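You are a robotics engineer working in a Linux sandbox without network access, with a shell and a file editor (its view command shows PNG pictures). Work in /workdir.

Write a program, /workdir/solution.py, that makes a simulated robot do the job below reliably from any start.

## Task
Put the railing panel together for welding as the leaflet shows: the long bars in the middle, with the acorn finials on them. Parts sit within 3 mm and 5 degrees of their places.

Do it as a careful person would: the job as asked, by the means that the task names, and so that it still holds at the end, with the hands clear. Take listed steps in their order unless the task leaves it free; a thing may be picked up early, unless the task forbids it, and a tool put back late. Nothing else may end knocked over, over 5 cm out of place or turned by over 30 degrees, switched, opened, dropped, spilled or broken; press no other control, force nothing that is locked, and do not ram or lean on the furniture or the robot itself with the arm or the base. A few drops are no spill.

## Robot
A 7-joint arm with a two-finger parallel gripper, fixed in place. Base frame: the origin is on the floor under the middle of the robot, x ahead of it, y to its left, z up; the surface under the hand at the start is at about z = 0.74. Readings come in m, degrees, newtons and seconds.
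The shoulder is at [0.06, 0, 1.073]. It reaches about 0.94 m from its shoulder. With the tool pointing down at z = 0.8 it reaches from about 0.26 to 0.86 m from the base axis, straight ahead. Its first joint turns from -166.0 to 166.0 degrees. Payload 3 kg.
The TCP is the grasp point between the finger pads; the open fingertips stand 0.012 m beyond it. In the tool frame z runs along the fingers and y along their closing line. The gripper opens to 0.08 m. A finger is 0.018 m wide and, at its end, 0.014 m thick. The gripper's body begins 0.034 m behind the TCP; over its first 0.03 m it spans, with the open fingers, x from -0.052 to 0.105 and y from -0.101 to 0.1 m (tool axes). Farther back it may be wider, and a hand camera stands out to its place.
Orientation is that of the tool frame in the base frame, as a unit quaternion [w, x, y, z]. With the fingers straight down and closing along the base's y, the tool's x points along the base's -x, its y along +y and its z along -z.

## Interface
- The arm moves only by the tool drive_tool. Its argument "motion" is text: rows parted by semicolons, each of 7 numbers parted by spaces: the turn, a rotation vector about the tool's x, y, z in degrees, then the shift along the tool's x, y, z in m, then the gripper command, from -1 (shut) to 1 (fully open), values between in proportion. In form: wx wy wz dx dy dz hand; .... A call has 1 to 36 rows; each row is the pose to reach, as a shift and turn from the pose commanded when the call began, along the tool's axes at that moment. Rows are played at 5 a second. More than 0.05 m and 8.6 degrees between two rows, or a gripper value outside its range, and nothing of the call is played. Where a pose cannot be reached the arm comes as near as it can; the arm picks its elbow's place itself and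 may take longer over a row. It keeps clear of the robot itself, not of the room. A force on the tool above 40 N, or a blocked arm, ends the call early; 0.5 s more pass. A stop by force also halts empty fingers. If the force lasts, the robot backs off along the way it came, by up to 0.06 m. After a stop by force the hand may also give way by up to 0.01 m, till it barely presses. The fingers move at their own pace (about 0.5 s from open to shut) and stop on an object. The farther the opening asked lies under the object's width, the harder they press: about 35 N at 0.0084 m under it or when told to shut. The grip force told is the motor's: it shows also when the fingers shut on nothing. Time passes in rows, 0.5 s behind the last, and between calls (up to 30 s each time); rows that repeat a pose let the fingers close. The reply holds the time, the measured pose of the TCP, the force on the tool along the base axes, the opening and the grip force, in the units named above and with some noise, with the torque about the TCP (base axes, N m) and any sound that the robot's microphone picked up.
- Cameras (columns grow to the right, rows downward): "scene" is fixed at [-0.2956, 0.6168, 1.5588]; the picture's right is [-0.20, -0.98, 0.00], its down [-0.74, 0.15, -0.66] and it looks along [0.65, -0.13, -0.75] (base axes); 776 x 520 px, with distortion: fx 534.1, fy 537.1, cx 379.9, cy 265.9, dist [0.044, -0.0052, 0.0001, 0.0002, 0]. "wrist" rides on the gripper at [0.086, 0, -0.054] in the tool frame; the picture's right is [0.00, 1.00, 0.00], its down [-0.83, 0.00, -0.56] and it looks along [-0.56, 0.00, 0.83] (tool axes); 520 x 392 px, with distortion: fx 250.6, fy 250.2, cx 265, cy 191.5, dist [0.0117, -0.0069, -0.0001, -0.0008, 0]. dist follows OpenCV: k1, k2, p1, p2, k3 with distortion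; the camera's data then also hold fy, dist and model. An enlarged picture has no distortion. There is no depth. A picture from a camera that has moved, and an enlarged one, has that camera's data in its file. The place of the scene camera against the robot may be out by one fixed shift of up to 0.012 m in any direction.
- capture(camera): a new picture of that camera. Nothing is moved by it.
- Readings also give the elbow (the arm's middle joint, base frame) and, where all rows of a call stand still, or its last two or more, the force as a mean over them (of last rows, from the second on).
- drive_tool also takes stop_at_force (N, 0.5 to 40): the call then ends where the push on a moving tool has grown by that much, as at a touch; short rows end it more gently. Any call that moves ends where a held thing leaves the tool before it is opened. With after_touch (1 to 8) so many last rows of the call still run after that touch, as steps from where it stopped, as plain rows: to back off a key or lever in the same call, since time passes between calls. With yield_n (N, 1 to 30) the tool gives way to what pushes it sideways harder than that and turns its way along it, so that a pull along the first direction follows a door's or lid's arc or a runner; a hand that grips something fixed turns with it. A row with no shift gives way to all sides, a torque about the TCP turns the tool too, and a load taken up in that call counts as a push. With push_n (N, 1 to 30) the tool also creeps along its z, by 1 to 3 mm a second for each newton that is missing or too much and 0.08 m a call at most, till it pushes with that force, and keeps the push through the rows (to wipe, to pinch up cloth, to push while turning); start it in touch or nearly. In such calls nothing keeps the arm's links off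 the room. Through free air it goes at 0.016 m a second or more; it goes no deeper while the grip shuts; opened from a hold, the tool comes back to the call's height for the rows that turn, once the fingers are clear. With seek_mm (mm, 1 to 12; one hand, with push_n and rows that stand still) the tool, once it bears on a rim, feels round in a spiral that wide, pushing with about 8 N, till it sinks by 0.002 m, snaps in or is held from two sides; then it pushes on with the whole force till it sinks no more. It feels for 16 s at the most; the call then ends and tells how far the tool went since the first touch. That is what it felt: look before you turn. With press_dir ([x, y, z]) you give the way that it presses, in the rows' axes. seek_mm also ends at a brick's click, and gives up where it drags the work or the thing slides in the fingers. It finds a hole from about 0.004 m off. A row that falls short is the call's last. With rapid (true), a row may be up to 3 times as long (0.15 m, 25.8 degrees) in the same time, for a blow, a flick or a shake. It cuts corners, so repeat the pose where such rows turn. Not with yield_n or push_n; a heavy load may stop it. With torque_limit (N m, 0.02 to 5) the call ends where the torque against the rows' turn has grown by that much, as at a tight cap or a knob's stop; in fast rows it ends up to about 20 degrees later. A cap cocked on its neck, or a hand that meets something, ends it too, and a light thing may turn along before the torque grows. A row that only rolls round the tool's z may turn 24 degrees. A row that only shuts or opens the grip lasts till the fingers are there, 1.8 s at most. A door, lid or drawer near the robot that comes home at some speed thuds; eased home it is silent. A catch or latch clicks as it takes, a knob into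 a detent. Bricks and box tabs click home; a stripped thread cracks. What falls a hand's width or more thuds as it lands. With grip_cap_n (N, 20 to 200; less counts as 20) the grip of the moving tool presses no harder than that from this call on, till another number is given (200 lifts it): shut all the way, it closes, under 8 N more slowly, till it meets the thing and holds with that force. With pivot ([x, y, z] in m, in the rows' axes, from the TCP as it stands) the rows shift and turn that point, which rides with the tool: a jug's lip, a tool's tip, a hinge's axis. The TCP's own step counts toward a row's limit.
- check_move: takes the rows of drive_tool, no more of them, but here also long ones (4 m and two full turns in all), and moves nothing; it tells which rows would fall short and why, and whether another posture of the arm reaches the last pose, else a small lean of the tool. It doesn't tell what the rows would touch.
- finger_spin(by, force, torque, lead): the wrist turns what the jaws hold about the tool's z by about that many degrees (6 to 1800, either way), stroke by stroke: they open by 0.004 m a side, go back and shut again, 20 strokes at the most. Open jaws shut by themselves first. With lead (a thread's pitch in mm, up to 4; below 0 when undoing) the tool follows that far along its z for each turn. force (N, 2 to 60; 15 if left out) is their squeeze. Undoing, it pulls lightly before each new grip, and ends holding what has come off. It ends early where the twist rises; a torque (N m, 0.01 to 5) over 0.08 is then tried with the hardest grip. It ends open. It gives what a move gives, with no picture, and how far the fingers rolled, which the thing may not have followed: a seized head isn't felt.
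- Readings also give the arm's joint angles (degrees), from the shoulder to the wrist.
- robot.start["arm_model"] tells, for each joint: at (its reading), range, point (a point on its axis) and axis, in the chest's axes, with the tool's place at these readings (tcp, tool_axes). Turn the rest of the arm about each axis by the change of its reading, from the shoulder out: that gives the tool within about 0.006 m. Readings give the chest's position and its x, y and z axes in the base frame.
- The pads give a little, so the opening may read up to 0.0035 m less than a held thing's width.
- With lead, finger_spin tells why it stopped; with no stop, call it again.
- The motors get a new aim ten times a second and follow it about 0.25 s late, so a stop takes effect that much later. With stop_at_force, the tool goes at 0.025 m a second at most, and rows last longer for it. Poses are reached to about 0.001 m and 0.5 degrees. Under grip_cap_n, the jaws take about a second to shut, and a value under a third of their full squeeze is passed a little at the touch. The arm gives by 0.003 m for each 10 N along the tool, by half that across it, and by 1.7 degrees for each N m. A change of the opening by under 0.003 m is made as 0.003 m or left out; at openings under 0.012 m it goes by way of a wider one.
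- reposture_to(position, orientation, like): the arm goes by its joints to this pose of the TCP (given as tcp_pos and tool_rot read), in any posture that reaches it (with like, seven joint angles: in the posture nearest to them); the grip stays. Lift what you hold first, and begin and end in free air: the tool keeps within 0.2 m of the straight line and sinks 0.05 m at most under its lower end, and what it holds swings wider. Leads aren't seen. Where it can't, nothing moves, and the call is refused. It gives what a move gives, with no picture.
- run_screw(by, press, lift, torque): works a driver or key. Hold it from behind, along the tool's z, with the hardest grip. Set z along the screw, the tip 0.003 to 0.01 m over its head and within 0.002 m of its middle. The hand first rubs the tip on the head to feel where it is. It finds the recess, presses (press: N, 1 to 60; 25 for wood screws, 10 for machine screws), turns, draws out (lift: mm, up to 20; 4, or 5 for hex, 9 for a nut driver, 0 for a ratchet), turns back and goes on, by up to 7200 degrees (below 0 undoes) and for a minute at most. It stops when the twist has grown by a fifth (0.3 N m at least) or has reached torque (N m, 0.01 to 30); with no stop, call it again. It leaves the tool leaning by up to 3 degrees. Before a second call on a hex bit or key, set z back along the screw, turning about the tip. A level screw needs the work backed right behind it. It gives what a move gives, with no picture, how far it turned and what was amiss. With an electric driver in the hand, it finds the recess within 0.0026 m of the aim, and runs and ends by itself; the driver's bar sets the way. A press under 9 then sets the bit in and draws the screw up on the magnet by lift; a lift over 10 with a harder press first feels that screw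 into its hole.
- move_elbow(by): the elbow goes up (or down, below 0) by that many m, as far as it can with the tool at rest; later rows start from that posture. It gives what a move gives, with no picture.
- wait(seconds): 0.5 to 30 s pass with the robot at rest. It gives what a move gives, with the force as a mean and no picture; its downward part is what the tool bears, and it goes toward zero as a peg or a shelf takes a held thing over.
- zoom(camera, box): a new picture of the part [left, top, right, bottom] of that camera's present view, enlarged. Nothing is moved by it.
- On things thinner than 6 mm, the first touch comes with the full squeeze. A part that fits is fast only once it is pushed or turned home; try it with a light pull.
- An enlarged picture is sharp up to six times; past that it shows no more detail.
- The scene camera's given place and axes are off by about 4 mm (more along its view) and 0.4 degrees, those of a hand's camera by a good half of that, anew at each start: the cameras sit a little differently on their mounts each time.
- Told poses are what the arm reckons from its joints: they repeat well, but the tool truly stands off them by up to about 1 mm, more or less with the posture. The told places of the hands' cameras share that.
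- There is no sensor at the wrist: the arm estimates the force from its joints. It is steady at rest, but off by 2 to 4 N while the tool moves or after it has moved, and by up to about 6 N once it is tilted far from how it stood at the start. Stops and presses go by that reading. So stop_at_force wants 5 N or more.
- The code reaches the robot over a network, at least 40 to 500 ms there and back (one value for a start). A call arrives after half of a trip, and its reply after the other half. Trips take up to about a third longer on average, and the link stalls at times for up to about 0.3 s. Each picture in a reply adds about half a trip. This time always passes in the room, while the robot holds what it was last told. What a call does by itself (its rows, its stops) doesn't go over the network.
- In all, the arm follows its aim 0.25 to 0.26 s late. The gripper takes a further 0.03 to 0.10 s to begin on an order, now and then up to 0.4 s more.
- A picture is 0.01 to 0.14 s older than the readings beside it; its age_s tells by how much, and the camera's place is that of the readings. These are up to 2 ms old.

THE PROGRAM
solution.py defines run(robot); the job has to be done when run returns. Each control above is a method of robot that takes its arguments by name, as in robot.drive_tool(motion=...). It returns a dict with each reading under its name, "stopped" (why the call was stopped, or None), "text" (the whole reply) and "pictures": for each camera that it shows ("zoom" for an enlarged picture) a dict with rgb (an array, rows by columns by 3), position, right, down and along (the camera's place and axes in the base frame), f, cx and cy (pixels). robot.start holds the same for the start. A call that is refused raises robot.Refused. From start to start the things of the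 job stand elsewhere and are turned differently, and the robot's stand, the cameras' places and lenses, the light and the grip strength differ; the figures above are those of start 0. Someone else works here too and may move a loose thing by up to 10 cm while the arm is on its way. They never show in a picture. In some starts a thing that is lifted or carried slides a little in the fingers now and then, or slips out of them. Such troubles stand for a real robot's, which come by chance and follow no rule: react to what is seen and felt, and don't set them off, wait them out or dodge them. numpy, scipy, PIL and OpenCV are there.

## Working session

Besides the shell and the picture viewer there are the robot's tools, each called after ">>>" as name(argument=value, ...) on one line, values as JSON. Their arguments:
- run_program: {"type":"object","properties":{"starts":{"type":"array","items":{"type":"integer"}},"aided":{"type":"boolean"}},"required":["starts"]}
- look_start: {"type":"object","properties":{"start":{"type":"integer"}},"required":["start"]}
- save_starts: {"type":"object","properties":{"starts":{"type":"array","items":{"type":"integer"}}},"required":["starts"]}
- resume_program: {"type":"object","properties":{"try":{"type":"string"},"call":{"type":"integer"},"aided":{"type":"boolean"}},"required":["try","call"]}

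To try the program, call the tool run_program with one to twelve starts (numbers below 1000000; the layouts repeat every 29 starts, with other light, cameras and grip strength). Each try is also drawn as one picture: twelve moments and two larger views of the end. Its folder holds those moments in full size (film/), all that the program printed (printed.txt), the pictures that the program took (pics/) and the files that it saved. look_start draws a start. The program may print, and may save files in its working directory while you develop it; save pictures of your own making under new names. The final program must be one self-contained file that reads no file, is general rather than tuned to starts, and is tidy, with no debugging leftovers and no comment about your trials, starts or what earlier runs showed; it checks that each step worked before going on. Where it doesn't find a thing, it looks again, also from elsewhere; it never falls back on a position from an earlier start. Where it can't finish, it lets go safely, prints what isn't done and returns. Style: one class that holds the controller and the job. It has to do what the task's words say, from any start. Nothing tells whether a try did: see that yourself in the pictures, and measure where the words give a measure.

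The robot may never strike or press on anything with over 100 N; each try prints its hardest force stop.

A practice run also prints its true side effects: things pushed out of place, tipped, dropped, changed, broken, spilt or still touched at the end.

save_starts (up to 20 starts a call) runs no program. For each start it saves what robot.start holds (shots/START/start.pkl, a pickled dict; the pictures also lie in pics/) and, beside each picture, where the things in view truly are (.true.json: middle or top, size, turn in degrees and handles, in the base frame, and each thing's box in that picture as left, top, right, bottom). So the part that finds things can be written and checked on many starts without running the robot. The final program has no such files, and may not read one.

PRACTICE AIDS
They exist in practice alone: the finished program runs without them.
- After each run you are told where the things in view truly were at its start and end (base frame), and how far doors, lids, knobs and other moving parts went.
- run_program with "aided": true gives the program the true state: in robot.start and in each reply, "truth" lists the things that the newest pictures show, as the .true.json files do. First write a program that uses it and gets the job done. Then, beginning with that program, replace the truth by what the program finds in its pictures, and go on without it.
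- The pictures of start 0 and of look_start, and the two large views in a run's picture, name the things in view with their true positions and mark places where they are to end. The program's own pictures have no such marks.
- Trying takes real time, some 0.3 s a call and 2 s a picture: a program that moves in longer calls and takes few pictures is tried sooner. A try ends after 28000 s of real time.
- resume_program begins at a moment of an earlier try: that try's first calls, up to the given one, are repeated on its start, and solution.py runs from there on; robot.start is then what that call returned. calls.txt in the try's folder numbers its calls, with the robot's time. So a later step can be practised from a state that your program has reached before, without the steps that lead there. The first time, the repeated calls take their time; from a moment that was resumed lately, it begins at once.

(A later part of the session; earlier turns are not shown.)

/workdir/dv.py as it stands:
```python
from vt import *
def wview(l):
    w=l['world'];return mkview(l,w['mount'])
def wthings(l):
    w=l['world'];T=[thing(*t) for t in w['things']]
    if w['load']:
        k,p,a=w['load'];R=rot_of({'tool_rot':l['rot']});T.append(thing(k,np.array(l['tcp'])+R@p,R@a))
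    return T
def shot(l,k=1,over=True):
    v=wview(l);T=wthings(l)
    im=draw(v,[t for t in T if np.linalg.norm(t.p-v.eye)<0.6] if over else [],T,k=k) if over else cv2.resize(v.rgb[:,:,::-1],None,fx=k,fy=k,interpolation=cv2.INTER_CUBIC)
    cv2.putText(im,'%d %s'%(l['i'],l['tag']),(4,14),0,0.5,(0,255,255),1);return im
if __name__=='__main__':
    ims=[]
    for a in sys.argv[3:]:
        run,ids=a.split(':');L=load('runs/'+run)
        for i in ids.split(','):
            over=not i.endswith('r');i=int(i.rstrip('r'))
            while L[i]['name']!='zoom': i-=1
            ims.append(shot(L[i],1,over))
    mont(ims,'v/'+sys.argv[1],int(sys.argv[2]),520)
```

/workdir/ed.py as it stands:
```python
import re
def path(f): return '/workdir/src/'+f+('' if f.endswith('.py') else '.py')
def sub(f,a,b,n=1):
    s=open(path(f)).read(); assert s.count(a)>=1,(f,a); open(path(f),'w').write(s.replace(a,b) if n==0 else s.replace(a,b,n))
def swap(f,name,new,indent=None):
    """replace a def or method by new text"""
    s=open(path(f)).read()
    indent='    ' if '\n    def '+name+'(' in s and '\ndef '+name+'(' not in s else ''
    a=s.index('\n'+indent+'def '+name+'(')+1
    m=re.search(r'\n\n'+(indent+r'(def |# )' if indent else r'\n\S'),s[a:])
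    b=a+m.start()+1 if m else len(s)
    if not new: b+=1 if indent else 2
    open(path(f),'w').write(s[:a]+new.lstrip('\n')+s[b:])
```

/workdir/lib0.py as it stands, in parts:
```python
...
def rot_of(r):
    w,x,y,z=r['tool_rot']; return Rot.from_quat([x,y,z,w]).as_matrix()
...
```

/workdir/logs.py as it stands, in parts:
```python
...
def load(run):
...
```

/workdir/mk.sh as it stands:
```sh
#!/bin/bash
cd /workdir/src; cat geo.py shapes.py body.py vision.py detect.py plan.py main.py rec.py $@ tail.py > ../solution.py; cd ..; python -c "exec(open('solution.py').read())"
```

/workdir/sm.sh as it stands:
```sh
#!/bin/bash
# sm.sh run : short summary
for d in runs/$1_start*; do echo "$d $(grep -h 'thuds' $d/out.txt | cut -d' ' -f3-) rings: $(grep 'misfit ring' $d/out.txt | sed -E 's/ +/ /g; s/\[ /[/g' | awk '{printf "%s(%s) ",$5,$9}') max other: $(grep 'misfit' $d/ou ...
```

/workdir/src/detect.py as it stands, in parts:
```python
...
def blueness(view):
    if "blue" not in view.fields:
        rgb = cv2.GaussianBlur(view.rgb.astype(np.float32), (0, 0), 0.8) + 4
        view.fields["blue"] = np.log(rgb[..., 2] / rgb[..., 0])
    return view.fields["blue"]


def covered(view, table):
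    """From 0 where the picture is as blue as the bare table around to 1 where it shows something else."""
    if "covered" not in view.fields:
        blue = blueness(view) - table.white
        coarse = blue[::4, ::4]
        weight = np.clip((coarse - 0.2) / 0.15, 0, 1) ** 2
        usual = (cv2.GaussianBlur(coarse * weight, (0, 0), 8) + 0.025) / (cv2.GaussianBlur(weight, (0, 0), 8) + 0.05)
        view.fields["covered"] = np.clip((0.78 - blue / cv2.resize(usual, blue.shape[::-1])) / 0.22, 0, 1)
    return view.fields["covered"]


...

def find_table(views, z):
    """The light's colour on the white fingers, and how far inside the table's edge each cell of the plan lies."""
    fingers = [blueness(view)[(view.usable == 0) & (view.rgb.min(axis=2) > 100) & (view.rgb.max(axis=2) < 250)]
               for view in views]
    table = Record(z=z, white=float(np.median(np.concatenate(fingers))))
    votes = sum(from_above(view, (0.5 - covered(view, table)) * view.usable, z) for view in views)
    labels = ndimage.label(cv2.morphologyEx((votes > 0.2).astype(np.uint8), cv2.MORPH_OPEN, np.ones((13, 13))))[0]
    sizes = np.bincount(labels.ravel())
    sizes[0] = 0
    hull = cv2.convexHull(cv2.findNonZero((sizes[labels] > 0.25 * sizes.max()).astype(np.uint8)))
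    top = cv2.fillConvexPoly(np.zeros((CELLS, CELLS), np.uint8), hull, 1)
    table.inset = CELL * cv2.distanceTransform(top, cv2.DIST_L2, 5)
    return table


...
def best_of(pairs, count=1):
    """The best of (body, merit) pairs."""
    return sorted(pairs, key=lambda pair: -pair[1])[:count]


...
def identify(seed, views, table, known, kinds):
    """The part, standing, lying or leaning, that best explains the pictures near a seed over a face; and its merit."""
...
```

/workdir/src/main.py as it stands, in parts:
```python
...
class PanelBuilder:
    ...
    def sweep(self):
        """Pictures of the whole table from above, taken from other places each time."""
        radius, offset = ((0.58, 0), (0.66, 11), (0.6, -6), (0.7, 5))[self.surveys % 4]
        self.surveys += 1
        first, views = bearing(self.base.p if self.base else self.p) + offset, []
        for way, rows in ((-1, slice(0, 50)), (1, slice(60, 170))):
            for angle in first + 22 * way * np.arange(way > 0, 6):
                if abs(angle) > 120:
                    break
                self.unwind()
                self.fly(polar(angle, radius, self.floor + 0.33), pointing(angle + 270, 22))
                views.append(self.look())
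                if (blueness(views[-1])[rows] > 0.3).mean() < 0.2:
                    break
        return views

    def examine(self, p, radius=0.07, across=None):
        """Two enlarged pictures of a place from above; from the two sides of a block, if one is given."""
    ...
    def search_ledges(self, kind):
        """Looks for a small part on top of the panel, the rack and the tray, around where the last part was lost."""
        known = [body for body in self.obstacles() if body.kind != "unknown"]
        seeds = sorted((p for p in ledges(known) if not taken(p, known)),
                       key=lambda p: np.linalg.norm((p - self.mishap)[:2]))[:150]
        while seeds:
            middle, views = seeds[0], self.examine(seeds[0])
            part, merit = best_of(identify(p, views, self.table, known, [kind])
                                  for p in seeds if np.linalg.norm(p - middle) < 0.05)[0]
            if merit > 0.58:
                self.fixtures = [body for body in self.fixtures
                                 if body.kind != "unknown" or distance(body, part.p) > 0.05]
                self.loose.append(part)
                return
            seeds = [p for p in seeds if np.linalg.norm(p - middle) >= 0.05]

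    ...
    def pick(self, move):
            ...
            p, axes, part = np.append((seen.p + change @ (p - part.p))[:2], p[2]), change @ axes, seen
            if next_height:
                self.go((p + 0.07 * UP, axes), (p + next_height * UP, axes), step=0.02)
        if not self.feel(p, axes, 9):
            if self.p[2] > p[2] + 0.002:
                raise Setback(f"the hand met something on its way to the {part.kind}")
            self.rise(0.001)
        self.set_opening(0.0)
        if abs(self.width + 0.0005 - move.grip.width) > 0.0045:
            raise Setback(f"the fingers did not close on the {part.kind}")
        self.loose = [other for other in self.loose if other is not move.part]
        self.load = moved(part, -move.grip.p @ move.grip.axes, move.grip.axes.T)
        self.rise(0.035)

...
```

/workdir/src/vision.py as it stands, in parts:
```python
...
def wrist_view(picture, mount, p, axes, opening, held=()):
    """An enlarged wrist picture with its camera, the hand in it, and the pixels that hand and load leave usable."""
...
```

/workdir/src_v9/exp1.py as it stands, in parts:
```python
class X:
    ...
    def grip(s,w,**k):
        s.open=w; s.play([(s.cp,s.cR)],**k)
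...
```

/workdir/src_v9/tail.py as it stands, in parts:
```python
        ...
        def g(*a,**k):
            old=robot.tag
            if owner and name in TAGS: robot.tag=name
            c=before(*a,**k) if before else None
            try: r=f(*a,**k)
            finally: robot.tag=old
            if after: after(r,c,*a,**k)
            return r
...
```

```bash
cd /workdir && python - <<'EOF'
from ed import *
sub('detect','''def find_table(views, z):
    """The light's colour on the white fingers, and how far inside the table's edge each cell of the plan lies."""
    fingers = [blueness(view)[(view.usable == 0) & (view.rgb.min(axis=2) > 100) & (view.rgb.max(axis=2) < 250)]
               for view in views]
    table = Record(z=z, white=float(np.median(np.concatenate(fingers))))
''','''def find_table(views, z):
    """The table: its height, the light's colour, and how far inside its edge each cell of the plan lies."""
    table = Record(z=z, white=white_of(views))
''')
sub('detect','''def covered(view, table):''','''def white_of(views):
    """The light's colour, as the blueness of the white fingers."""
    fingers = [blueness(view)[(view.usable == 0) & (view.rgb.min(axis=2) > 100) & (view.rgb.max(axis=2) < 250)]
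               for view in views]
    return float(np.median(np.concatenate(fingers)))


def covered(view, table):''')
sub('main','''                if (blueness(views[-1])[rows] > 0.3).mean() < 0.2:''','''                if (blueness(views[-1])[rows] > white_of(views) + 0.25).mean() < 0.2:''')
sub('main','''            part, merit = best_of(identify(p, views, self.table, known, [kind])
                                  for p in seeds if np.linalg.norm(p - middle) < 0.05)[0]
            if merit > 0.58:
''','''            near = [p for p in seeds if np.linalg.norm(p - middle) < 0.05]
            seed, merit = best_of((p, identify(p, views, self.table, known, [kind])[1]) for p in near)[0]
            if merit > 0.56:
                part, merit = identify(seed, views + self.examine(seed, across=self.base), self.table, known, [kind])
            if merit > 0.56:
''')
sub('main','''        if abs(self.width + 0.0005 - move.grip.width) > 0.0045:''','''        if not -0.0035 < self.width - move.grip.width < 0.004:''')
EOF
./mk.sh; cat src/exp8.py; ls shots | tr '\n' ' '; grep -n "ledges" -B3 -A3 runs/029_start10/out.txt | cut -c1-200; head -3 runs/029_start10/calls.txt; ls runs/029_start10
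```

```text
def job(robot):
    """dev: goes on from a resumed moment"""
    robot.start={**robot.start,'pictures':robot.capture(camera='wrist')['pictures']}
    B=PanelBuilder(robot);B.placed=SLOTS[:PLACED];B.setbacks=1
    B.base=thing('base',BASE[:2]+[.74],turn(UP*np.radians(BASE[2])))
    B.mount=np.array(MOUNT)
    stop=SLOTS[PLACED+1];inst=B.install
    def install(p):
        if p is stop: raise KeyboardInterrupt
        inst(p)
    B.install=install
    try: B.build()
    except KeyboardInterrupt: B.withdraw()
PLACED=7;BASE=[0.4555257751551242, 0.32688312482333703, 46.78510061426665];MOUNT=[-0.00018353311721634055, 6.427501712740101e-05, -0.0005445239998426332, -0.00047850675750654736, 0.0008798887503038668, 0.0013447304800348785]
0 1 10 11 12 13 14 15 16 17 18 19 2 25 26 27 28 3 4 5 6 7 8 9 17-[76 629s] survey cpu 39 missing {'sleeve': 1} ['leaflet', 'tray', 'rack'] base [455.4 326.8 740.2] z[0.0, 0.0, 1.0] h47
18-      rail 856 210; rail 628 307; ball  496 524; ball  386 603; acorn 238 702; acorn 343 678; ring 495 195; ring 457 145; ring 759 321
19-[76 629s] ===== sleeve 0.099
20:[84 669s] ledges sleeve ['sleeve [514.1 437.2 758.7] z[0.0, 0.0, 1.0] h0'] 16 [0.44, 0.67, 0.67, 0.67]
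21-[84 669s] pick sleeve [514.1 437.2 758.7] z[0.0, 0.0, 1.0] h0 att [-45.  15.  -0.] grip [-1.8  0.  10.8] rel [247.6  15.   -0. ] 0.012 0
22-[90 706s]   feel True [-0.2 -0.5 -0.2] [-2.2, 1.7, -0.2]
23-[92 708s]   gripped 0.0243 [0.87, 0.87, 0.77, 0.77]
1 4.4 s drive_tool
2 4.5 s zoom
3 7.4 s drive_tool
calls.txt
film
film.png
log.pkl
out.txt
pics
printed.txt
solution.py
```

>>> save_starts(starts=[200,201,202,203,204,205,206,207,208,209,210,211,212,213,214,215,216,217,218,219])

```text
shots/200: start.pkl, pics/000_scene.true.json, pics/000_wrist.true.json
shots/201: start.pkl, pics/000_scene.true.json, pics/000_wrist.true.json
shots/202: start.pkl, pics/000_scene.true.json, pics/000_wrist.true.json
shots/203: start.pkl, pics/000_scene.true.json, pics/000_wrist.true.json
shots/204: start.pkl, pics/000_scene.true.json, pics/000_wrist.true.json
shots/205: start.pkl, pics/000_scene.true.json, pics/000_wrist.true.json
shots/206: start.pkl, pics/000_scene.true.json, pics/000_wrist.true.json
shots/207: start.pkl, pics/000_scene.true.json, pics/000_wrist.true.json
shots/208: start.pkl, pics/000_scene.true.json, pics/000_wrist.true.json
shots/209: start.pkl, pics/000_scene.true.json, pics/000_wrist.true.json
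shots/210: start.pkl, pics/000_scene.true.json, pics/000_wrist.true.json
shots/211: start.pkl, pics/000_scene.true.json, pics/000_wrist.true.json
shots/212: start.pkl, pics/000_scene.true.json, pics/000_wrist.true.json
shots/213: start.pkl, pics/000_scene.true.json, pics/000_wrist.true.json
shots/214: start.pkl, pics/000_scene.true.json, pics/000_wrist.true.json
shots/215: start.pkl, pics/000_scene.true.json, pics/000_wrist.true.json
shots/216: start.pkl, pics/000_scene.true.json, pics/000_wrist.true.json
shots/217: start.pkl, pics/000_scene.true.json, pics/000_wrist.true.json
shots/218: start.pkl, pics/000_scene.true.json, pics/000_wrist.true.json
shots/219: start.pkl, pics/000_scene.true.json, pics/000_wrist.true.json
```

>>> save_starts(starts=[220,221,222,223,224,225,226,227,228,229,230,231,232,233,234,235,236,237,238,239])

```text
shots/220: start.pkl, pics/000_scene.true.json, pics/000_wrist.true.json
shots/221: start.pkl, pics/000_scene.true.json, pics/000_wrist.true.json
shots/222: start.pkl, pics/000_scene.true.json, pics/000_wrist.true.json
shots/223: start.pkl, pics/000_scene.true.json, pics/000_wrist.true.json
shots/224: start.pkl, pics/000_scene.true.json, pics/000_wrist.true.json
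shots/225: start.pkl, pics/000_scene.true.json, pics/000_wrist.true.json
shots/226: start.pkl, pics/000_scene.true.json, pics/000_wrist.true.json
shots/227: start.pkl, pics/000_scene.true.json, pics/000_wrist.true.json
shots/228: start.pkl, pics/000_scene.true.json, pics/000_wrist.true.json
shots/229: start.pkl, pics/000_scene.true.json, pics/000_wrist.true.json
shots/230: start.pkl, pics/000_scene.true.json, pics/000_wrist.true.json
shots/231: start.pkl, pics/000_scene.true.json, pics/000_wrist.true.json
shots/232: start.pkl, pics/000_scene.true.json, pics/000_wrist.true.json
shots/233: start.pkl, pics/000_scene.true.json, pics/000_wrist.true.json
shots/234: start.pkl, pics/000_scene.true.json, pics/000_wrist.true.json
shots/235: start.pkl, pics/000_scene.true.json, pics/000_wrist.true.json
shots/236: start.pkl, pics/000_scene.true.json, pics/000_wrist.true.json
shots/237: start.pkl, pics/000_scene.true.json, pics/000_wrist.true.json
shots/238: start.pkl, pics/000_scene.true.json, pics/000_wrist.true.json
shots/239: start.pkl, pics/000_scene.true.json, pics/000_wrist.true.json
```

>>> save_starts(starts=[240,241,242,243,244,245,246,247,248,249,250,251,252,253,254,255,256,257,258,259])

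```text
shots/240: start.pkl, pics/000_scene.true.json, pics/000_wrist.true.json
shots/241: start.pkl, pics/000_scene.true.json, pics/000_wrist.true.json
shots/242: start.pkl, pics/000_scene.true.json, pics/000_wrist.true.json
shots/243: start.pkl, pics/000_scene.true.json, pics/000_wrist.true.json
shots/244: start.pkl, pics/000_scene.true.json, pics/000_wrist.true.json
shots/245: start.pkl, pics/000_scene.true.json, pics/000_wrist.true.json
shots/246: start.pkl, pics/000_scene.true.json, pics/000_wrist.true.json
shots/247: start.pkl, pics/000_scene.true.json, pics/000_wrist.true.json
shots/248: start.pkl, pics/000_scene.true.json, pics/000_wrist.true.json
shots/249: start.pkl, pics/000_scene.true.json, pics/000_wrist.true.json
shots/250: start.pkl, pics/000_scene.true.json, pics/000_wrist.true.json
shots/251: start.pkl, pics/000_scene.true.json, pics/000_wrist.true.json
shots/252: start.pkl, pics/000_scene.true.json, pics/000_wrist.true.json
shots/253: start.pkl, pics/000_scene.true.json, pics/000_wrist.true.json
shots/254: start.pkl, pics/000_scene.true.json, pics/000_wrist.true.json
shots/255: start.pkl, pics/000_scene.true.json, pics/000_wrist.true.json
shots/256: start.pkl, pics/000_scene.true.json, pics/000_wrist.true.json
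shots/257: start.pkl, pics/000_scene.true.json, pics/000_wrist.true.json
shots/258: start.pkl, pics/000_scene.true.json, pics/000_wrist.true.json
shots/259: start.pkl, pics/000_scene.true.json, pics/000_wrist.true.json
```

```bash
cd /workdir && cat > t72.py <<'EOF'
from t16 import *
import glob
rows=[]
for f in sorted(glob.glob('shots/*/start.pkl'),key=lambda f:int(f.split('/')[1])):
    s=pickle.load(open(f,'rb'));n=int(f.split('/')[1]);p=s['pictures']['wrist']
    R=rot_of(s);v=wrist_view(p,np.zeros(6),np.array(s['tcp_pos']),R,0.08)
    w=white_of([v]);b=blueness(v)-w;t=(b>.25)&(v.usable>0);g=v.rgb.astype(np.float32).mean(axis=2)
    noise=np.median(np.abs(g-cv2.medianBlur(g,3))[t]*1.0+0)+np.std((g-cv2.GaussianBlur(g,(0,0),1))[cv2.erode(t.astype(np.uint8),np.ones((9,9)))>0])
    gm=np.hypot(*np.gradient(g));g2=np.hypot(*np.gradient(cv2.GaussianBlur(g,(0,0),2)));e=gm>np.percentile(gm,99)
    rows.append((n,n%29,w,np.median(b[t]),np.median(g[t]),noise,np.median(gm[e]/np.maximum(g2[e],1e-3))))
A=np.array(rows);np.set_printoptions(precision=2,suppress=True,linewidth=200)
for k,name in zip(range(2,7),'white tableblue bright noise sharp'.split()):
    o=A[np.argsort(A[:,k])];print(name,'median %.2f'%np.median(A[:,k]),'low',[(int(r[0]),round(r[k],2)) for r in o[:5]],'high',[(int(r[0]),round(r[k],2)) for r in o[-5:]])
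EOF
python t72.py | sed 's/np.float64//g'
```

```text
white median 0.02 low [(202, (-0.16)), (15, (-0.12)), (26, (-0.09)), (211, (-0.08)), (19, (-0.06))] high [(3, (0.1)), (233, (0.12)), (8, (0.13)), (259, (0.14)), (235, (0.17))]
tableblue median 0.49 low [(231, (0.35)), (240, (0.4)), (254, (0.4)), (228, (0.41)), (247, (0.42))] high [(215, (0.53)), (203, (0.53)), (245, (0.53)), (216, (0.54)), (252, (0.54))]
bright median 101.67 low [(3, (73.33)), (14, (76.0)), (212, (78.33)), (205, (78.67)), (259, (80.33))] high [(240, (130.33)), (201, (130.67)), (246, (130.67)), (211, (137.33)), (228, (139.0))]
noise median 1.20 low [(211, (0.58)), (0, (0.84)), (249, (0.88)), (230, (0.89)), (231, (0.89))] high [(7, (2.64)), (227, (2.66)), (233, (2.69)), (13, (2.7)), (19, (2.75))]
sharp median 3.02 low [(245, (2.08)), (11, (2.08)), (246, (2.12)), (213, (2.13)), (227, (2.13))] high [(5, (3.93)), (224, (3.93)), (238, (3.98)), (255, (4.25)), (8, (4.39))]
```

>>> run_program(starts=[202,235,259,231,228,227,245,246,233,211])

```text
start 202: the program ran to its end; ended at 1159 s after 528 calls; force stops 0; side effects: none; picture: runs/034_start202/film.png
truly, at the start (base frame, m): railing base middle [0.4, 0.293, 0.758], turned 120.0 degrees; short round bar middle [0.163, 0.523, 0.82], turned -45.0 degrees; spacer sleeve middle [0.195, 0.306, 0.752], turned 149.0 degrees; ball finial middle [0.595, 0.35, 0.763], turned -5.0 degrees; long round bar middle [0.269, 0.629, 0.834], turned -45.0 degrees; spacer sleeve middle [0.326, 0.174, 0.752], turned -93.0 degrees; acorn finial middle [0.556, 0.393, 0.764], turned -50.0 degrees; long round bar middle [0.198, 0.559, 0.834], turned -45.0 degrees; spacer sleeve middle [0.421, 0.678, 0.752], turned 102.0 degrees; acorn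 finial middle [0.329, 0.596, 0.764], turned 65.0 degrees; short round bar middle [0.233, 0.594, 0.82], turned -45.0 degrees; spacer sleeve middle [0.027, 0.528, 0.752], turned -170.0 degrees; ball finial middle [0.61, 0.431, 0.763], turned 35.0 degrees; drilled rail middle [0.633, 0.204, 0.747], turned -149.0 degrees; drilled rail middle [0.723, 0.105, 0.747], turned 41.0 degrees; tube ring middle [0.882, 0.086, 0.764], turned -56.0 degrees
truly, at the end (base frame, m): railing base middle [0.4, 0.293, 0.758], turned 120.0 degrees; short round bar middle [0.45, 0.208, 0.824], turned -59.0 degrees; spacer sleeve middle [0.417, 0.265, 0.788], turned 104.0 degrees; ball finial middle [0.451, 0.208, 0.909], turned -4.0 degrees; long round bar middle [0.384, 0.322, 0.838], turned -45.0 degrees; spacer sleeve middle [0.45, 0.208, 0.788], turned 105.0 degrees; acorn finial middle [0.417, 0.265, 0.938], turned -50.0 degrees; long round bar middle [0.417, 0.265, 0.838], turned -45.0 degrees; spacer sleeve middle [0.351, 0.379, 0.788], turned -15.0 degrees; acorn finial middle [0.384, 0.323, 0.938], turned 50.0 degrees; short round bar middle [0.35, 0.379, 0.824], turned -60.0 degrees; spacer sleeve middle [0.384, 0.323, 0.788], turned 95.0 degrees; ball finial middle [0.35, 0.378, 0.909], turned 50.0 degrees; drilled rail middle [0.4, 0.294, 0.808], turned -59.0 degrees; drilled rail middle [0.4, 0.293, 0.872], turned 120.0 degrees; tube ring middle [0.368, 0.351, 0.84], turned 120.0 degrees
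Setback: the sleeve is not where it was.
Setback: the sleeve slipped out of the fingers.

start 235: the simulator could not run this start; take another

start 259: the program ran to its end; ended at 1080 s after 504 calls; force stops 0; side effects: none; picture: runs/034_start259/film.png
truly, at the start (base frame, m): railing base middle [0.484, -0.152, 0.758], turned -85.0 degrees; short round bar middle [0.435, 0.255, 0.82], turned -90.0 degrees; spacer sleeve middle [0.345, 0.038, 0.752], turned 12.0 degrees; ball finial middle [0.732, 0.246, 0.763], turned 10.0 degrees; long round bar middle [0.585, 0.255, 0.834], turned -90.0 degrees; spacer sleeve middle [0.556, 0.036, 0.752], turned -119.0 degrees; acorn finial middle [0.683, 0.171, 0.764], turned -100.0 degrees; long round bar middle [0.485, 0.255, 0.834], turned -90.0 degrees; spacer sleeve middle [0.62, 0.341, 0.752], turned 150.0 degrees; acorn finial middle [0.57, 0.136, 0.764], turned 4.0 degrees; short round bar middle [0.535, 0.255, 0.82], turned -90.0 degrees; spacer sleeve middle [0.316, 0.146, 0.752], turned 55.0 degrees; ball finial middle [0.622, -0.102, 0.763], turned 28.0 degrees; drilled rail middle [0.462, -0.34, 0.747], turned 175.0 degrees; drilled rail middle [0.443, -0.422, 0.747], turned -3.0 degrees; tube ring middle [0.343, -0.092, 0.764], turned 116.0 degrees
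truly, at the end (base frame, m): railing base middle [0.484, -0.152, 0.758], turned -85.0 degrees; short round bar middle [0.475, -0.053, 0.824], turned -130.0 degrees; spacer sleeve middle [0.481, -0.119, 0.788], turned -43.0 degrees; ball finial middle [0.492, -0.25, 0.909], turned -30.0 degrees; long round bar middle [0.481, -0.119, 0.838], turned -130.0 degrees; spacer sleeve middle [0.475, -0.054, 0.788], turned -99.0 degrees; acorn finial middle [0.486, -0.185, 0.938], turned -95.0 degrees; long round bar middle [0.486, -0.185, 0.839], turned -144.0 degrees; spacer sleeve middle [0.492, -0.25, 0.788], turned 29.0 degrees; acorn finial middle [0.481, -0.119, 0.938], turned 9.0 degrees; short round bar middle [0.492, -0.25, 0.824], turned -130.0 degrees; spacer sleeve middle [0.486, -0.184, 0.788], turned 30.0 degrees; ball finial middle [0.475, -0.054, 0.909], turned 63.0 degrees; drilled rail middle [0.484, -0.153, 0.872], turned -85.0 degrees; drilled rail middle [0.483, -0.152, 0.808], turned -85.0 degrees; tube ring middle [0.479, -0.085, 0.84], turned -85.0 degrees
Setback: the sleeve is not where it was.

start 231: the simulator could not run this start; take another

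start 228: the program ran to its end; ended at 992 s after 467 calls; force stops 0; side effects: none; picture: runs/034_start228/film.png
truly, at the start (base frame, m): railing base middle [0.481, 0.36, 0.758], turned 35.0 degrees; short round bar middle [0.198, 0.629, 0.82], turned -45.0 degrees; spacer sleeve middle [0.41, 0.534, 0.752], turned -54.0 degrees; ball finial middle [0.32, 0.808, 0.763], turned -119.0 degrees; long round bar middle [0.304, 0.735, 0.834], turned -45.0 degrees; spacer sleeve middle [0.21, 0.53, 0.752], turned 29.0 degrees; acorn finial middle [0.393, 0.687, 0.764], turned -74.0 degrees; long round bar middle [0.233, 0.665, 0.834], turned -45.0 degrees; spacer sleeve middle [0.376, 0.461, 0.752], turned -65.0 degrees; acorn finial middle [0.492, 0.551, 0.764], turned 138.0 degrees; short round bar middle [0.269, 0.7, 0.82], turned -45.0 degrees; spacer sleeve middle [0.283, 0.496, 0.752], turned -148.0 degrees; ball finial middle [0.387, 0.762, 0.763], turned -93.0 degrees; drilled rail middle [0.637, 0.215, 0.747], turned 44.0 degrees; drilled rail middle [0.823, -0.018, 0.747], turned -174.0 degrees; tube ring middle [0.634, 0.096, 0.764], turned 153.0 degrees
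truly, at the end (base frame, m): railing base middle [0.481, 0.36, 0.758], turned 35.0 degrees; short round bar middle [0.4, 0.303, 0.824], turned -55.0 degrees; spacer sleeve middle [0.508, 0.38, 0.788], turned -35.0 degrees; ball finial middle [0.562, 0.417, 0.909], turned -9.0 degrees; long round bar middle [0.508, 0.379, 0.838], turned -40.0 degrees; spacer sleeve middle [0.562, 0.417, 0.788], turned -71.0 degrees; acorn finial middle [0.508, 0.38, 0.938], turned -69.0 degrees; long round bar middle [0.454, 0.341, 0.838], turned -40.0 degrees; spacer sleeve middle [0.4, 0.303, 0.788], turned 180.0 degrees; acorn finial middle [0.454, 0.342, 0.938], turned 144.0 degrees; short round bar middle [0.562, 0.417, 0.824], turned -55.0 degrees; spacer sleeve middle [0.454, 0.341, 0.788], turned -83.0 degrees; ball finial middle [0.4, 0.303, 0.909], turned 33.0 degrees; drilled rail middle [0.48, 0.36, 0.872], turned 35.0 degrees; drilled rail middle [0.481, 0.361, 0.808], turned -145.0 degrees; tube ring middle [0.482, 0.361, 0.84], turned 36.0 degrees

start 227: the program ran to its end; ended at 1026 s after 463 calls; force stops 0; side effects: none; picture: runs/034_start227/film.png
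truly, at the start (base frame, m): railing base middle [0.445, -0.019, 0.758], turned -152.0 degrees; short round bar middle [0.435, 0.305, 0.82], turned -90.0 degrees; spacer sleeve middle [0.641, 0.212, 0.752], turned 66.0 degrees; ball finial middle [0.732, 0.248, 0.763], turned -126.0 degrees; long round bar middle [0.585, 0.305, 0.834], turned -90.0 degrees; spacer sleeve middle [0.457, 0.138, 0.752], turned -8.0 degrees; acorn finial middle [0.64, 0.097, 0.764], turned 55.0 degrees; long round bar middle [0.485, 0.305, 0.834], turned -90.0 degrees; spacer sleeve middle [0.53, 0.193, 0.752], turned -180.0 degrees; acorn finial middle [0.675, 0.02, 0.764], turned -60.0 degrees; short round bar middle [0.535, 0.305, 0.82], turned -90.0 degrees; spacer sleeve middle [0.373, 0.327, 0.752], turned 162.0 degrees; ball finial middle [0.634, -0.09, 0.763], turned 129.0 degrees; drilled rail middle [0.488, -0.216, 0.747], turned -2.0 degrees; drilled rail middle [0.489, -0.305, 0.747], turned 173.0 degrees; tube ring middle [0.664, -0.263, 0.764], turned 122.0 degrees
truly, at the end (base frame, m): railing base middle [0.445, -0.019, 0.758], turned -152.0 degrees; short round bar middle [0.533, 0.027, 0.824], turned -108.0 degrees; spacer sleeve middle [0.533, 0.027, 0.788], turned 18.0 degrees; ball finial middle [0.358, -0.065, 0.909], turned -113.0 degrees; long round bar middle [0.474, -0.004, 0.838], turned -121.0 degrees; spacer sleeve middle [0.474, -0.004, 0.788], turned -94.0 degrees; acorn finial middle [0.474, -0.004, 0.938], turned 53.0 degrees; long round bar middle [0.416, -0.034, 0.838], turned -122.0 degrees; spacer sleeve middle [0.415, -0.035, 0.788], turned 150.0 degrees; acorn finial middle [0.415, -0.034, 0.938], turned -62.0 degrees; short round bar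 middle [0.357, -0.065, 0.824], turned -93.0 degrees; spacer sleeve middle [0.358, -0.065, 0.788], turned -35.0 degrees; ball finial middle [0.532, 0.028, 0.909], turned 126.0 degrees; drilled rail middle [0.444, -0.019, 0.872], turned 28.0 degrees; drilled rail middle [0.445, -0.018, 0.808], turned -152.0 degrees; tube ring middle [0.387, -0.05, 0.84], turned 28.0 degrees

start 245: the simulator could not run this start; take another

start 246: the program ran to its end; ended at 1535 s after 652 calls; force stops 0; side effects: none; picture: runs/034_start246/film.png
truly, at the start (base frame, m): railing base middle [0.441, -0.142, 0.758], turned 34.0 degrees; short round bar middle [0.435, 0.355, 0.82], turned -90.0 degrees; spacer sleeve middle [0.354, 0.238, 0.752], turned 147.0 degrees; ball finial middle [0.555, 0.151, 0.763], turned 171.0 degrees; long round bar middle [0.585, 0.355, 0.834], turned -90.0 degrees; spacer sleeve middle [0.371, 0.401, 0.752], turned -138.0 degrees; acorn finial middle [0.431, 0.212, 0.764], turned 101.0 degrees; long round bar middle [0.485, 0.355, 0.834], turned -90.0 degrees; spacer sleeve middle [0.496, 0.098, 0.752], turned -9.0 degrees; acorn finial middle [0.633, 0.015, 0.764], turned 3.0 degrees; short round bar middle [0.535, 0.355, 0.82], turned -90.0 degrees; spacer sleeve middle [0.332, 0.328, 0.752], turned -178.0 degrees; ball finial middle [0.639, -0.065, 0.763], turned -176.0 degrees; drilled rail middle [0.682, -0.241, 0.747], turned -93.0 degrees; drilled rail middle [0.414, -0.314, 0.747], turned 175.0 degrees; tube ring middle [0.585, -0.509, 0.764], turned 10.0 degrees
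truly, at the end (base frame, m): railing base middle [0.441, -0.142, 0.758], turned 34.0 degrees; short round bar middle [0.359, -0.199, 0.825], turned -11.0 degrees; spacer sleeve middle [0.523, -0.087, 0.788], turned -86.0 degrees; ball finial middle [0.522, -0.087, 0.909], turned -155.0 degrees; long round bar middle [0.468, -0.124, 0.839], turned -132.0 degrees; spacer sleeve middle [0.413, -0.161, 0.788], turned 75.0 degrees; acorn finial middle [0.467, -0.125, 0.938], turned 90.0 degrees; long round bar middle [0.413, -0.161, 0.839], turned -145.0 degrees; spacer sleeve middle [0.359, -0.198, 0.788], turned -93.0 degrees; acorn finial middle [0.413, -0.162, 0.938], turned 7.0 degrees; short round bar middle [0.522, -0.087, 0.825], turned -134.0 degrees; spacer sleeve middle [0.468, -0.124, 0.788], turned 21.0 degrees; ball finial middle [0.358, -0.199, 0.909], turned -156.0 degrees; drilled rail middle [0.44, -0.142, 0.808], turned -146.0 degrees; drilled rail middle [0.44, -0.144, 0.872], turned -146.0 degrees; tube ring middle [0.385, -0.181, 0.84], turned 34.0 degrees
Setback: the short bar slipped out of the fingers.
Setback: the sleeve is not where it was.
Setback: the sleeve slipped out of the fingers.
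Setback: the sleeve slipped out of the fingers.

start 233: the program ran to its end; ended at 1120 s after 531 calls; force stops 0; side effects: none; picture: runs/034_start233/film.png
truly, at the start (base frame, m): railing base middle [0.456, 0.342, 0.758], turned -180.0 degrees; short round bar middle [0.198, 0.559, 0.82], turned -45.0 degrees; spacer sleeve middle [0.285, 0.503, 0.752], turned -130.0 degrees; ball finial middle [0.433, 0.678, 0.763], turned -44.0 degrees; long round bar middle [0.304, 0.665, 0.834], turned -45.0 degrees; spacer sleeve middle [0.426, 0.59, 0.752], turned 13.0 degrees; acorn finial middle [0.627, 0.459, 0.764], turned -5.0 degrees; long round bar middle [0.233, 0.594, 0.834], turned -45.0 degrees; spacer sleeve middle [0.264, 0.429, 0.752], turned 12.0 degrees; acorn finial middle [0.485, 0.616, 0.764], turned 27.0 degrees; short round bar middle [0.269, 0.629, 0.82], turned -45.0 degrees; spacer sleeve middle [0.183, 0.441, 0.752], turned -163.0 degrees; ball finial middle [0.317, 0.814, 0.763], turned 160.0 degrees; drilled rail middle [0.642, 0.184, 0.747], turned -124.0 degrees; drilled rail middle [0.835, 0.221, 0.747], turned -152.0 degrees; tube ring middle [0.579, 0.026, 0.764], turned -52.0 degrees
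truly, at the end (base frame, m): railing base middle [0.456, 0.342, 0.758], turned -180.0 degrees; short round bar middle [0.556, 0.342, 0.824], turned -89.0 degrees; spacer sleeve middle [0.49, 0.341, 0.788], turned -40.0 degrees; ball finial middle [0.357, 0.342, 0.909], turned -45.0 degrees; long round bar middle [0.49, 0.342, 0.838], turned -46.0 degrees; spacer sleeve middle [0.555, 0.342, 0.788], turned -150.0 degrees; acorn finial middle [0.489, 0.342, 0.938], turned -36.0 degrees; long round bar middle [0.423, 0.341, 0.838], turned -45.0 degrees; spacer sleeve middle [0.358, 0.341, 0.788], turned 55.0 degrees; acorn finial middle [0.423, 0.342, 0.938], turned 27.0 degrees; short round bar middle [0.358, 0.341, 0.824], turned -90.0 degrees; spacer sleeve middle [0.424, 0.341, 0.788], turned 167.0 degrees; ball finial middle [0.556, 0.343, 0.909], turned -96.0 degrees; drilled rail middle [0.456, 0.342, 0.808], turned -180.0 degrees; drilled rail middle [0.457, 0.342, 0.872], turned -180.0 degrees; tube ring middle [0.523, 0.341, 0.84], turned 179.0 degrees
Setback: the sleeve is not where it was.

start 211: the program ran to its end; ended at 1271 s after 590 calls; force stops 0; side effects: none; picture: runs/034_start211/film.png
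truly, at the start (base frame, m): railing base middle [0.623, 0.328, 0.758], turned 54.0 degrees; short round bar middle [0.269, 0.559, 0.82], turned -45.0 degrees; spacer sleeve middle [0.381, 0.344, 0.752], turned -137.0 degrees; ball finial middle [0.561, 0.467, 0.763], turned -86.0 degrees; long round bar middle [0.375, 0.665, 0.834], turned -45.0 degrees; spacer sleeve middle [0.316, 0.718, 0.752], turned 74.0 degrees; acorn finial middle [0.438, 0.415, 0.764], turned -137.0 degrees; long round bar middle [0.304, 0.594, 0.834], turned -45.0 degrees; spacer sleeve middle [0.395, 0.482, 0.752], turned -147.0 degrees; acorn finial middle [0.585, 0.541, 0.764], turned 67.0 degrees; short round bar middle [0.339, 0.629, 0.82], turned -45.0 degrees; spacer sleeve middle [0.439, 0.309, 0.752], turned -103.0 degrees; ball finial middle [0.462, 0.721, 0.763], turned -99.0 degrees; drilled rail middle [0.738, 0.234, 0.747], turned 44.0 degrees; drilled rail middle [0.783, 0.091, 0.747], turned 54.0 degrees; tube ring middle [0.826, -0.1, 0.764], turned -172.0 degrees
truly, at the end (base frame, m): railing base middle [0.623, 0.328, 0.758], turned 54.0 degrees; short round bar middle [0.681, 0.409, 0.824], turned -36.0 degrees; spacer sleeve middle [0.682, 0.409, 0.788], turned 52.0 degrees; ball finial middle [0.566, 0.248, 0.909], turned -91.0 degrees; long round bar middle [0.643, 0.355, 0.838], turned -52.0 degrees; spacer sleeve middle [0.643, 0.356, 0.788], turned 53.0 degrees; acorn finial middle [0.643, 0.355, 0.938], turned -127.0 degrees; long round bar middle [0.604, 0.302, 0.838], turned -50.0 degrees; spacer sleeve middle [0.605, 0.302, 0.788], turned 132.0 degrees; acorn finial middle [0.604, 0.301, 0.938], turned 61.0 degrees; short round bar middle [0.566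, 0.248, 0.824], turned -36.0 degrees; spacer sleeve middle [0.566, 0.248, 0.788], turned 161.0 degrees; ball finial middle [0.682, 0.409, 0.909], turned -89.0 degrees; drilled rail middle [0.623, 0.329, 0.808], turned -126.0 degrees; drilled rail middle [0.624, 0.328, 0.872], turned 54.0 degrees; tube ring middle [0.585, 0.274, 0.84], turned -126.0 degrees
Setback: the rail is not where it was.
Setback: the long bar slipped out of the fingers.
Setback: the long bar slipped out of the fingers.
```

```bash
cd /workdir; ls -la runs/034_start235 runs/034_start231 runs/030_start61; ls runs/034_start235/* | head; free -m; df -h /workdir /tmp | cat; du -sh runs; ./sm.sh 034 2>/dev/null; grep -h "end real" runs/034*/out.txt runs/030*/out.txt runs/027*/out.txt
```

```text
runs/030_start61:
total 124
drwxr-xr-x   4 agent agent   4096 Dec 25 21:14 .
drwxr-xr-x 128 agent agent   4096 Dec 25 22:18 ..
drwxr-xr-x   2 agent agent   4096 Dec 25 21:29 .link
drwxr-xr-x   2 agent agent   4096 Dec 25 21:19 pics
-rw-r--r--   1 agent agent      0 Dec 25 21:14 printed.txt
-rw-r--r--   1 agent agent 108882 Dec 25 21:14 solution.py

runs/034_start231:
total 124
drwxr-xr-x   4 agent agent   4096 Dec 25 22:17 .
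drwxr-xr-x 128 agent agent   4096 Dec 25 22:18 ..
drwxr-xr-x   2 agent agent   4096 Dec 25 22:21 .link
drwxr-xr-x   2 agent agent   4096 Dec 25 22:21 pics
-rw-r--r--   1 agent agent      0 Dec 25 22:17 printed.txt
-rw-r--r--   1 agent agent 109170 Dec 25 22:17 solution.py

runs/034_start235:
total 124
drwxr-xr-x   4 agent agent   4096 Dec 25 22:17 .
drwxr-xr-x 128 agent agent   4096 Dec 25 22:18 ..
drwxr-xr-x   2 agent agent   4096 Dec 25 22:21 .link
drwxr-xr-x   2 agent agent   4096 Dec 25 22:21 pics
-rw-r--r--   1 agent agent      0 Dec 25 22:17 printed.txt
-rw-r--r--   1 agent agent 109170 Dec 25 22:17 solution.py
runs/034_start235/printed.txt
runs/034_start235/solution.py

runs/034_start235/pics:
000_scene.json
000_scene.png
000_wrist.json
000_wrist.png
002_zoom.json
002_zoom.png
               total        used        free      shared  buff/cache   available
Mem:            3984         389        3378          13         465        3595
Swap:              0           0           0
Filesystem      Size  Used Avail Use% Mounted on
/dev/vda        252G  7.7G   74G  10% /
/dev/vda        252G  7.7G   74G  10% /
5.9G	runs
runs/034_start202 thuds [] rings: 0.88(-0.6) 0.46(-0.7) 0.65(-1.9)  max other: 0.56 0.7
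runs/034_start211 thuds [] rings: 0.76(-2.1) 0.36(-0.4) 0.27(-0.7)  max other: 0.53 0.54
runs/034_start227 thuds [] rings: 0.39(-0.4) 0.31(0.8) 0.38(1.1)  max other: 0.46 0.64
runs/034_start228 thuds [] rings: 0.45(-0.2) 0.2(-0.) 0.3(0.6)  max other: 0.42 0.43
runs/034_start231  rings:  max other: 
runs/034_start233 thuds [] rings: 0.58(0.6) 0.84(1.8) 0.51(0.7) 0.57(-1.2)  max other: 0.72 0.78
runs/034_start235  rings:  max other: 
runs/034_start245  rings:  max other: 
runs/034_start246 thuds [] rings: 0.43(0.4) 0.09(0.) 3.36(-9.9) 0.59(-0.2)  max other: 0.7 0.92
runs/034_start259 thuds [] rings: 0.09(-0.1) 0.43(-0.7) 0.46(-0.6)  max other: 0.36 0.51
[528 1159s] end real 2279 cpu 168
[590 1270s] end real 2449 cpu 227
[463 1026s] end real 2136 cpu 166
[467 992s] end real 2118 cpu 172
[531 1120s] end real 2348 cpu 212
[652 1534s] end real 2708 cpu 231
[504 1080s] end real 2216 cpu 179
[530 1118s] end real 2192 cpu 150
[536 1098s] end real 2152 cpu 159
[696 1663s] end real 2723 cpu 411
[460 1018s] end real 1952 cpu 130
[486 994s] end real 2148 cpu 149
[601 1248s] end real 2442 cpu 197
[466 938s] end real 2021 cpu 133
[547 1181s] end real 2202 cpu 149
[464 961s] end real 1221 cpu 203
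[461 812s] end real 1101 cpu 87
[631 1240s] end real 1659 cpu 135
[528 1015s] end real 1340 cpu 111
[500 879s] end real 1196 cpu 98
[546 1000s] end real 1373 cpu 120
[479 1084s] end real 1385 cpu 98
[552 1228s] end real 1528 cpu 121
[692 1327s] end real 1726 cpu 180
[665 1426s] end real 1801 cpu 163
```

```bash
cd /workdir && ls runs/030_start61/pics runs/030_start84/pics | tail -12; for r in 030_start118 030_start59 034_start246 027_start8; do echo == $r; grep -B9 "misfit ring \(inf\|[1-9]\)" runs/$r/out.txt | cut -c1-170 | tail -10; done; cat > t73.py <<'EOF'
import glob,re,numpy as np
rows=[]
for f in sorted(glob.glob('runs/02[567]_*/out.txt')+glob.glob('runs/03*/out.txt')):
    cur=None
    for l in open(f):
        if '===== ' in l: cur=dict(run=f[5:-8],slot=l.split()[-1]) if 'ring' in l else None
        if cur is None: continue
        nums=lambda s:[float(x) for x in re.findall(r'-?\d+\.?\d*(?:e-?\d+)?',s)]
        if ' pick ring' in l: cur['grip']=nums(l.split('grip')[1].split('rel')[0])
        if ' release ' in l: cur['rel']=nums(l.split('release')[1])
        if ' feel ' in l: cur['feel']=l.split('feel')[1].strip()
        if 'misfit ring' in l and 'rel' in cur:
            n=l.split('misfit ring')[1].split(); m=float(n[0]); v=nums(l.split(']',2)[2])
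            rows.append((m,cur['run'],cur['slot'],cur['grip'],cur.pop('rel')[1:],v[:3],v[5],cur['feel']))
for r in sorted(rows,reverse=True)[:16]: print(*r)
import collections
c=collections.defaultdict(list)
for r in rows: c[(r[2],abs(r[3][0]),r[3][1])].append(r)
for k,v in sorted(c.items()): print(k,len(v),'bad',sum(r[0]>1 for r in v),'rise',np.round(np.percentile([r[4][-1]*1e3 for r in v],[0,50,100]),1),'across sd %.1f'%np.std([r[5][1] for r in v if r[0]<1]))
EOF
python t73.py
```

```text
069_zoom.json
069_zoom.png
071_zoom.json
071_zoom.png
074_zoom.json
074_zoom.png
076_zoom.json
076_zoom.png
079_zoom.json
079_zoom.png
081_zoom.json
081_zoom.png
== 030_start118
[365 785s]   load [-2.3  0.5  0.9] [-0.3 -0.7 -0. ] True 0.73
[368 792s]   feel False [-0.4 -0.3  0.7] [1.1, -1.4, -0.1]
[371 796s] pick ring [350.7 330.3 763.9] z[-0.75, 0.66, 0.0] h139 att [228.7  10.   -0. ] grip [13. 21.  0.] rel [242.6  15.    0. ] 0.003 0.006
[376 808s]   feel True [ 0.5 -0.7 -0.2] [3.5, -0.7, -0.8]
[378 811s]   gripped 0.0198 [0.93, 0.93, 0.93, 0.93]
[382 817s]   load [-0.6  0.4  1. ] [-0.   2.2  0. ] True 0.72
[382 817s]   base [-0.1  0.7  0.6] 0.02 tips [0. 0. 0.] [0.75, 0.69, 0.0]
[382 817s]   release [242.7  12.8   0. ] 0.003 0.0083
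[384 826s]   feel True [-0.4  0.2 -0.6] [-0.1, -1.3, 1.4]
[391 838s]   misfit ring 3.14 [0.24, 0.55] [-1.  -9.3  0.6] [ 0.  -0.  -4.1]
== 030_start59
[331 674s]   misfit ring 0.37 [0.57, 0.56] [1.1 0.4 0.1] [ 0.  -0.   1.1]
[331 674s] ===== ring 0.066
[331 674s] pick ring [579.4  26.6 763.8] z[0.78, 0.62, 0.0] h39 att [-51.5  -5.    0. ] grip [13. 21.  0.] rel [180.2  15.    0. ] 0.003 0.006
[337 686s]   feel True [ 0.5 -0.4 -0.3] [-0.7, 2.3, 1.1]
[339 689s]   gripped 0.0197 [0.88, 0.88, 0.93, 0.93]
[343 698s]   load [-1.1  0.1  0.8] [-0.5 -0.2  0.1] True 0.81
[343 698s]   base [ 0.3 -0.2 -0.1] -0.03 tips [0. 0. 0.] [0.7, 0.54, 0.0]
[343 698s]   release [180.3  15.2   0.4] 0.003 0.005
[345 706s]   feel True [ 0.1 -0.1 -0.4] [0.1, 1.2, 1.1]
[352 718s]   misfit ring 2.18 [0.15, 0.51] [-1.5  6.4  0. ] [-0.   0.   2.7]
== 034_start246
[496 1198s]   misfit ring 0.09 [0.67, 0.67] [-0.1  0.  -0.1] [ 0.  -0.  -0.4]
[496 1198s] ===== ring 0.066
[496 1198s] pick ring [ 313.7 -391.5  763.5] z[0.86, 0.5, 0.0] h30 att [120.3  10.   -0. ] grip [13. 21.  0.] rel [214.3  15.    0. ] 0.003 0.006
[503 1214s]   feel True [0.4 0.2 0.1] [2.7, -0.8, -1.2]
[505 1217s]   gripped 0.0197 [0.98, 0.98, 0.95, 0.95]
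[509 1225s]   load [-2.1  0.2  1.7] [ 0.2 -0.4  0. ] True 0.78
[509 1225s]   base [-0.1  0.2  0.2] -0.01 tips [0. 0. 0.] [0.65, 0.67, 0.0]
[509 1225s]   release [214.2  15.4  -0.1] 0.003 0.0042
[511 1234s]   feel True [ 0.  -0.4 -0.5] [0.0, 0.8, 0.5]
[518 1248s]   misfit ring 3.36 [0.15, 0.6] [-2.  -9.9 -0.4] [ 0.   0.  -4.2]
== 027_start8
[427 813s]   release [234.4   0.9  -0.2] 0.003 0.0706
[429 818s]   feel True [-0.3  0.8  0.2] [-1.4, 0.0, -0.5]
[430 818s]   load [ 0.7 -0.3  0. ] [-0.1  1.  -0.1] True 0.76
[437 830s]   misfit rail 0.37 [0.88, 0.88] [-1.   0.3 -0.2] [0.  0.  0.2]
[437 830s] ===== ring 0.0
[437 830s] pick ring [697.4 125.2 763.8] z[-0.87, 0.5, 0.0] h150 att [239.9  -0.   -0. ] grip [-13.   26.5   0. ] rel [234.3 -10.    0. ] 0.0015 0.013
[443 842s]   feel True [0.5 0.3 0.7] [-1.1, -1.1, 1.0]
[445 844s]   gripped 0.0197 [0.91, 0.91, 0.94, 0.94]
Setback: the ring slipped out of the fingers.
[464 890s]   misfit ring inf [0.12, 0.2] [-2.6 -7.7  0.8] [ 0.  -0.   0.9]
3.36 034_start246 0.066 [13.0, 21.0, 0.0] [15.4, -0.1, 0.003, 0.0042] [-2.0, -9.9, -0.4] -4.2 True [ 0.  -0.4 -0.5] [0.0, 0.8, 0.5]
3.14 030_start118 0.066 [13.0, 21.0, 0.0] [12.8, 0.0, 0.003, 0.0083] [-1.0, -9.3, 0.6] -4.1 True [-0.4  0.2 -0.6] [-0.1, -1.3, 1.4]
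2.18 030_start59 0.066 [13.0, 21.0, 0.0] [15.2, 0.4, 0.003, 0.005] [-1.5, 6.4, 0.0] 2.7 True [ 0.1 -0.1 -0.4] [0.1, 1.2, 1.1]
1.32 026_start51 0.066 [13.0, 21.0, 0.0] [14.9, -0.2, 0.0015, 0.0063] [-0.3, -4.0, -0.3] -1.8 True [ 0.2 -0.1  0.6] [-1.1, -1.3, 0.9]
0.98 025_start24 -0.066 [-13.0, 21.0, 0.0] [-19.8, 0.5, 0.003, 0.0144] [-0.5, 1.0, 0.2] -4.9 True [0.1 0.1 0. ] [0.9, 1.4, 1.6]
0.88 034_start202 0.0 [-13.0, 26.5, 0.0] [-10.0, -0.1, 0.0015, 0.0135] [2.6, -0.6, 0.2] 0.1 True [0.2 0.4 0.4] [2.8, 0.4, -1.8]
0.88 027_start14 -0.066 [13.0, 21.0, 0.0] [-60.0, -0.1, 0.003, 0.0006] [-2.6, 0.2, 0.3] -0.9 True [-0.2 -0.1  0. ] [1.6, 0.2, 3.4]
0.84 034_start233 -0.066 [13.0, 21.0, 0.0] [14.7, 0.1, 0.003, 0.0067] [-1.4, 1.8, 1.2] -0.2 True [0.6 0.4 0.3] [0.0, 0.2, -1.2]
0.77 027_start14 -0.066 [13.0, 26.5, 0.0] [-55.0, 0.2, 0.006, 0.0] [-2.1, -0.6, 0.9] 0.8 True [ 0.2 -0.5  1.9] [0.4, 2.1, 9.7]
0.76 034_start211 0.0 [-13.0, 26.5, 0.0] [-10.1, 1.0, 0.003, 0.017] [-0.8, -2.1, 0.3] -2.6 True [ 0.3  0.1 -0.4] [-1.3, 1.1, -0.3]
0.73 027_start12 0.0 [-13.0, 26.5, 0.0] [-10.2, 0.3, 0.003, 0.0161] [-2.2, -0.3, 0.1] -0.6 True [-0.2  0.1 -0.4] [-1.6, 0.7, -1.7]
0.65 034_start202 0.066 [13.0, 21.0, 0.0] [14.9, 0.2, 0.003, 0.005] [-0.5, -1.9, 0.3] -0.0 True [ 0.   0.5 -0. ] [0.2, 1.0, 2.2]
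0.64 025_start23 -0.066 [13.0, 21.0, 0.0] [14.8, -0.0, 0.003, 0.0052] [-1.6, -0.2, -1.1] 0.1 True [ 0.1  0.1 -0.6] [-0.5, -2.1, -2.3]
0.62 027_start8 -0.066 [-13.0, 21.0, 0.0] [-15.2, -0.2, 0.003, 0.0167] [-1.8, 0.2, 0.3] 0.3 True [-0.3 -0.   0.3] [-0.1, 1.1, -1.3]
0.59 034_start246 0.066 [13.0, 30.0, 0.0] [14.9, -0.2, 0.003, 0.0] [-1.7, -0.2, 0.3] -0.1 False [0.4 0.2 0.7] [1.4, -0.2, 0.8]
0.59 025_start48 0.066 [13.0, 21.0, 0.0] [14.4, -0.0, 0.003, 0.0073] [1.2, -1.3, 0.3] 0.2 True [0.1 0.1 0.5] [0.1, -0.6, 0.2]
('-0.066', 0.0, 26.5) 1 bad 0 rise [16.8 16.8 16.8] across sd 0.0
('-0.066', 0.0, 30.0) 1 bad 0 rise [16.5 16.5 16.5] across sd 0.0
('-0.066', 13.0, 21.0) 37 bad 0 rise [ 0.   6.6 16.9] across sd 0.7
('-0.066', 13.0, 26.5) 2 bad 0 rise [0.  3.4 6.9] across sd 0.6
('0.0', 13.0, 26.5) 39 bad 0 rise [11.8 13.2 17. ] across sd 0.6
('0.066', 13.0, 21.0) 38 bad 4 rise [ 0.   5.6 11.7] across sd 0.7
('0.066', 13.0, 26.5) 2 bad 0 rise [0.  3.1 6.2] across sd 0.2
('0.066', 13.0, 30.0) 2 bad 0 rise [0. 0. 0.] across sd 0.2
```

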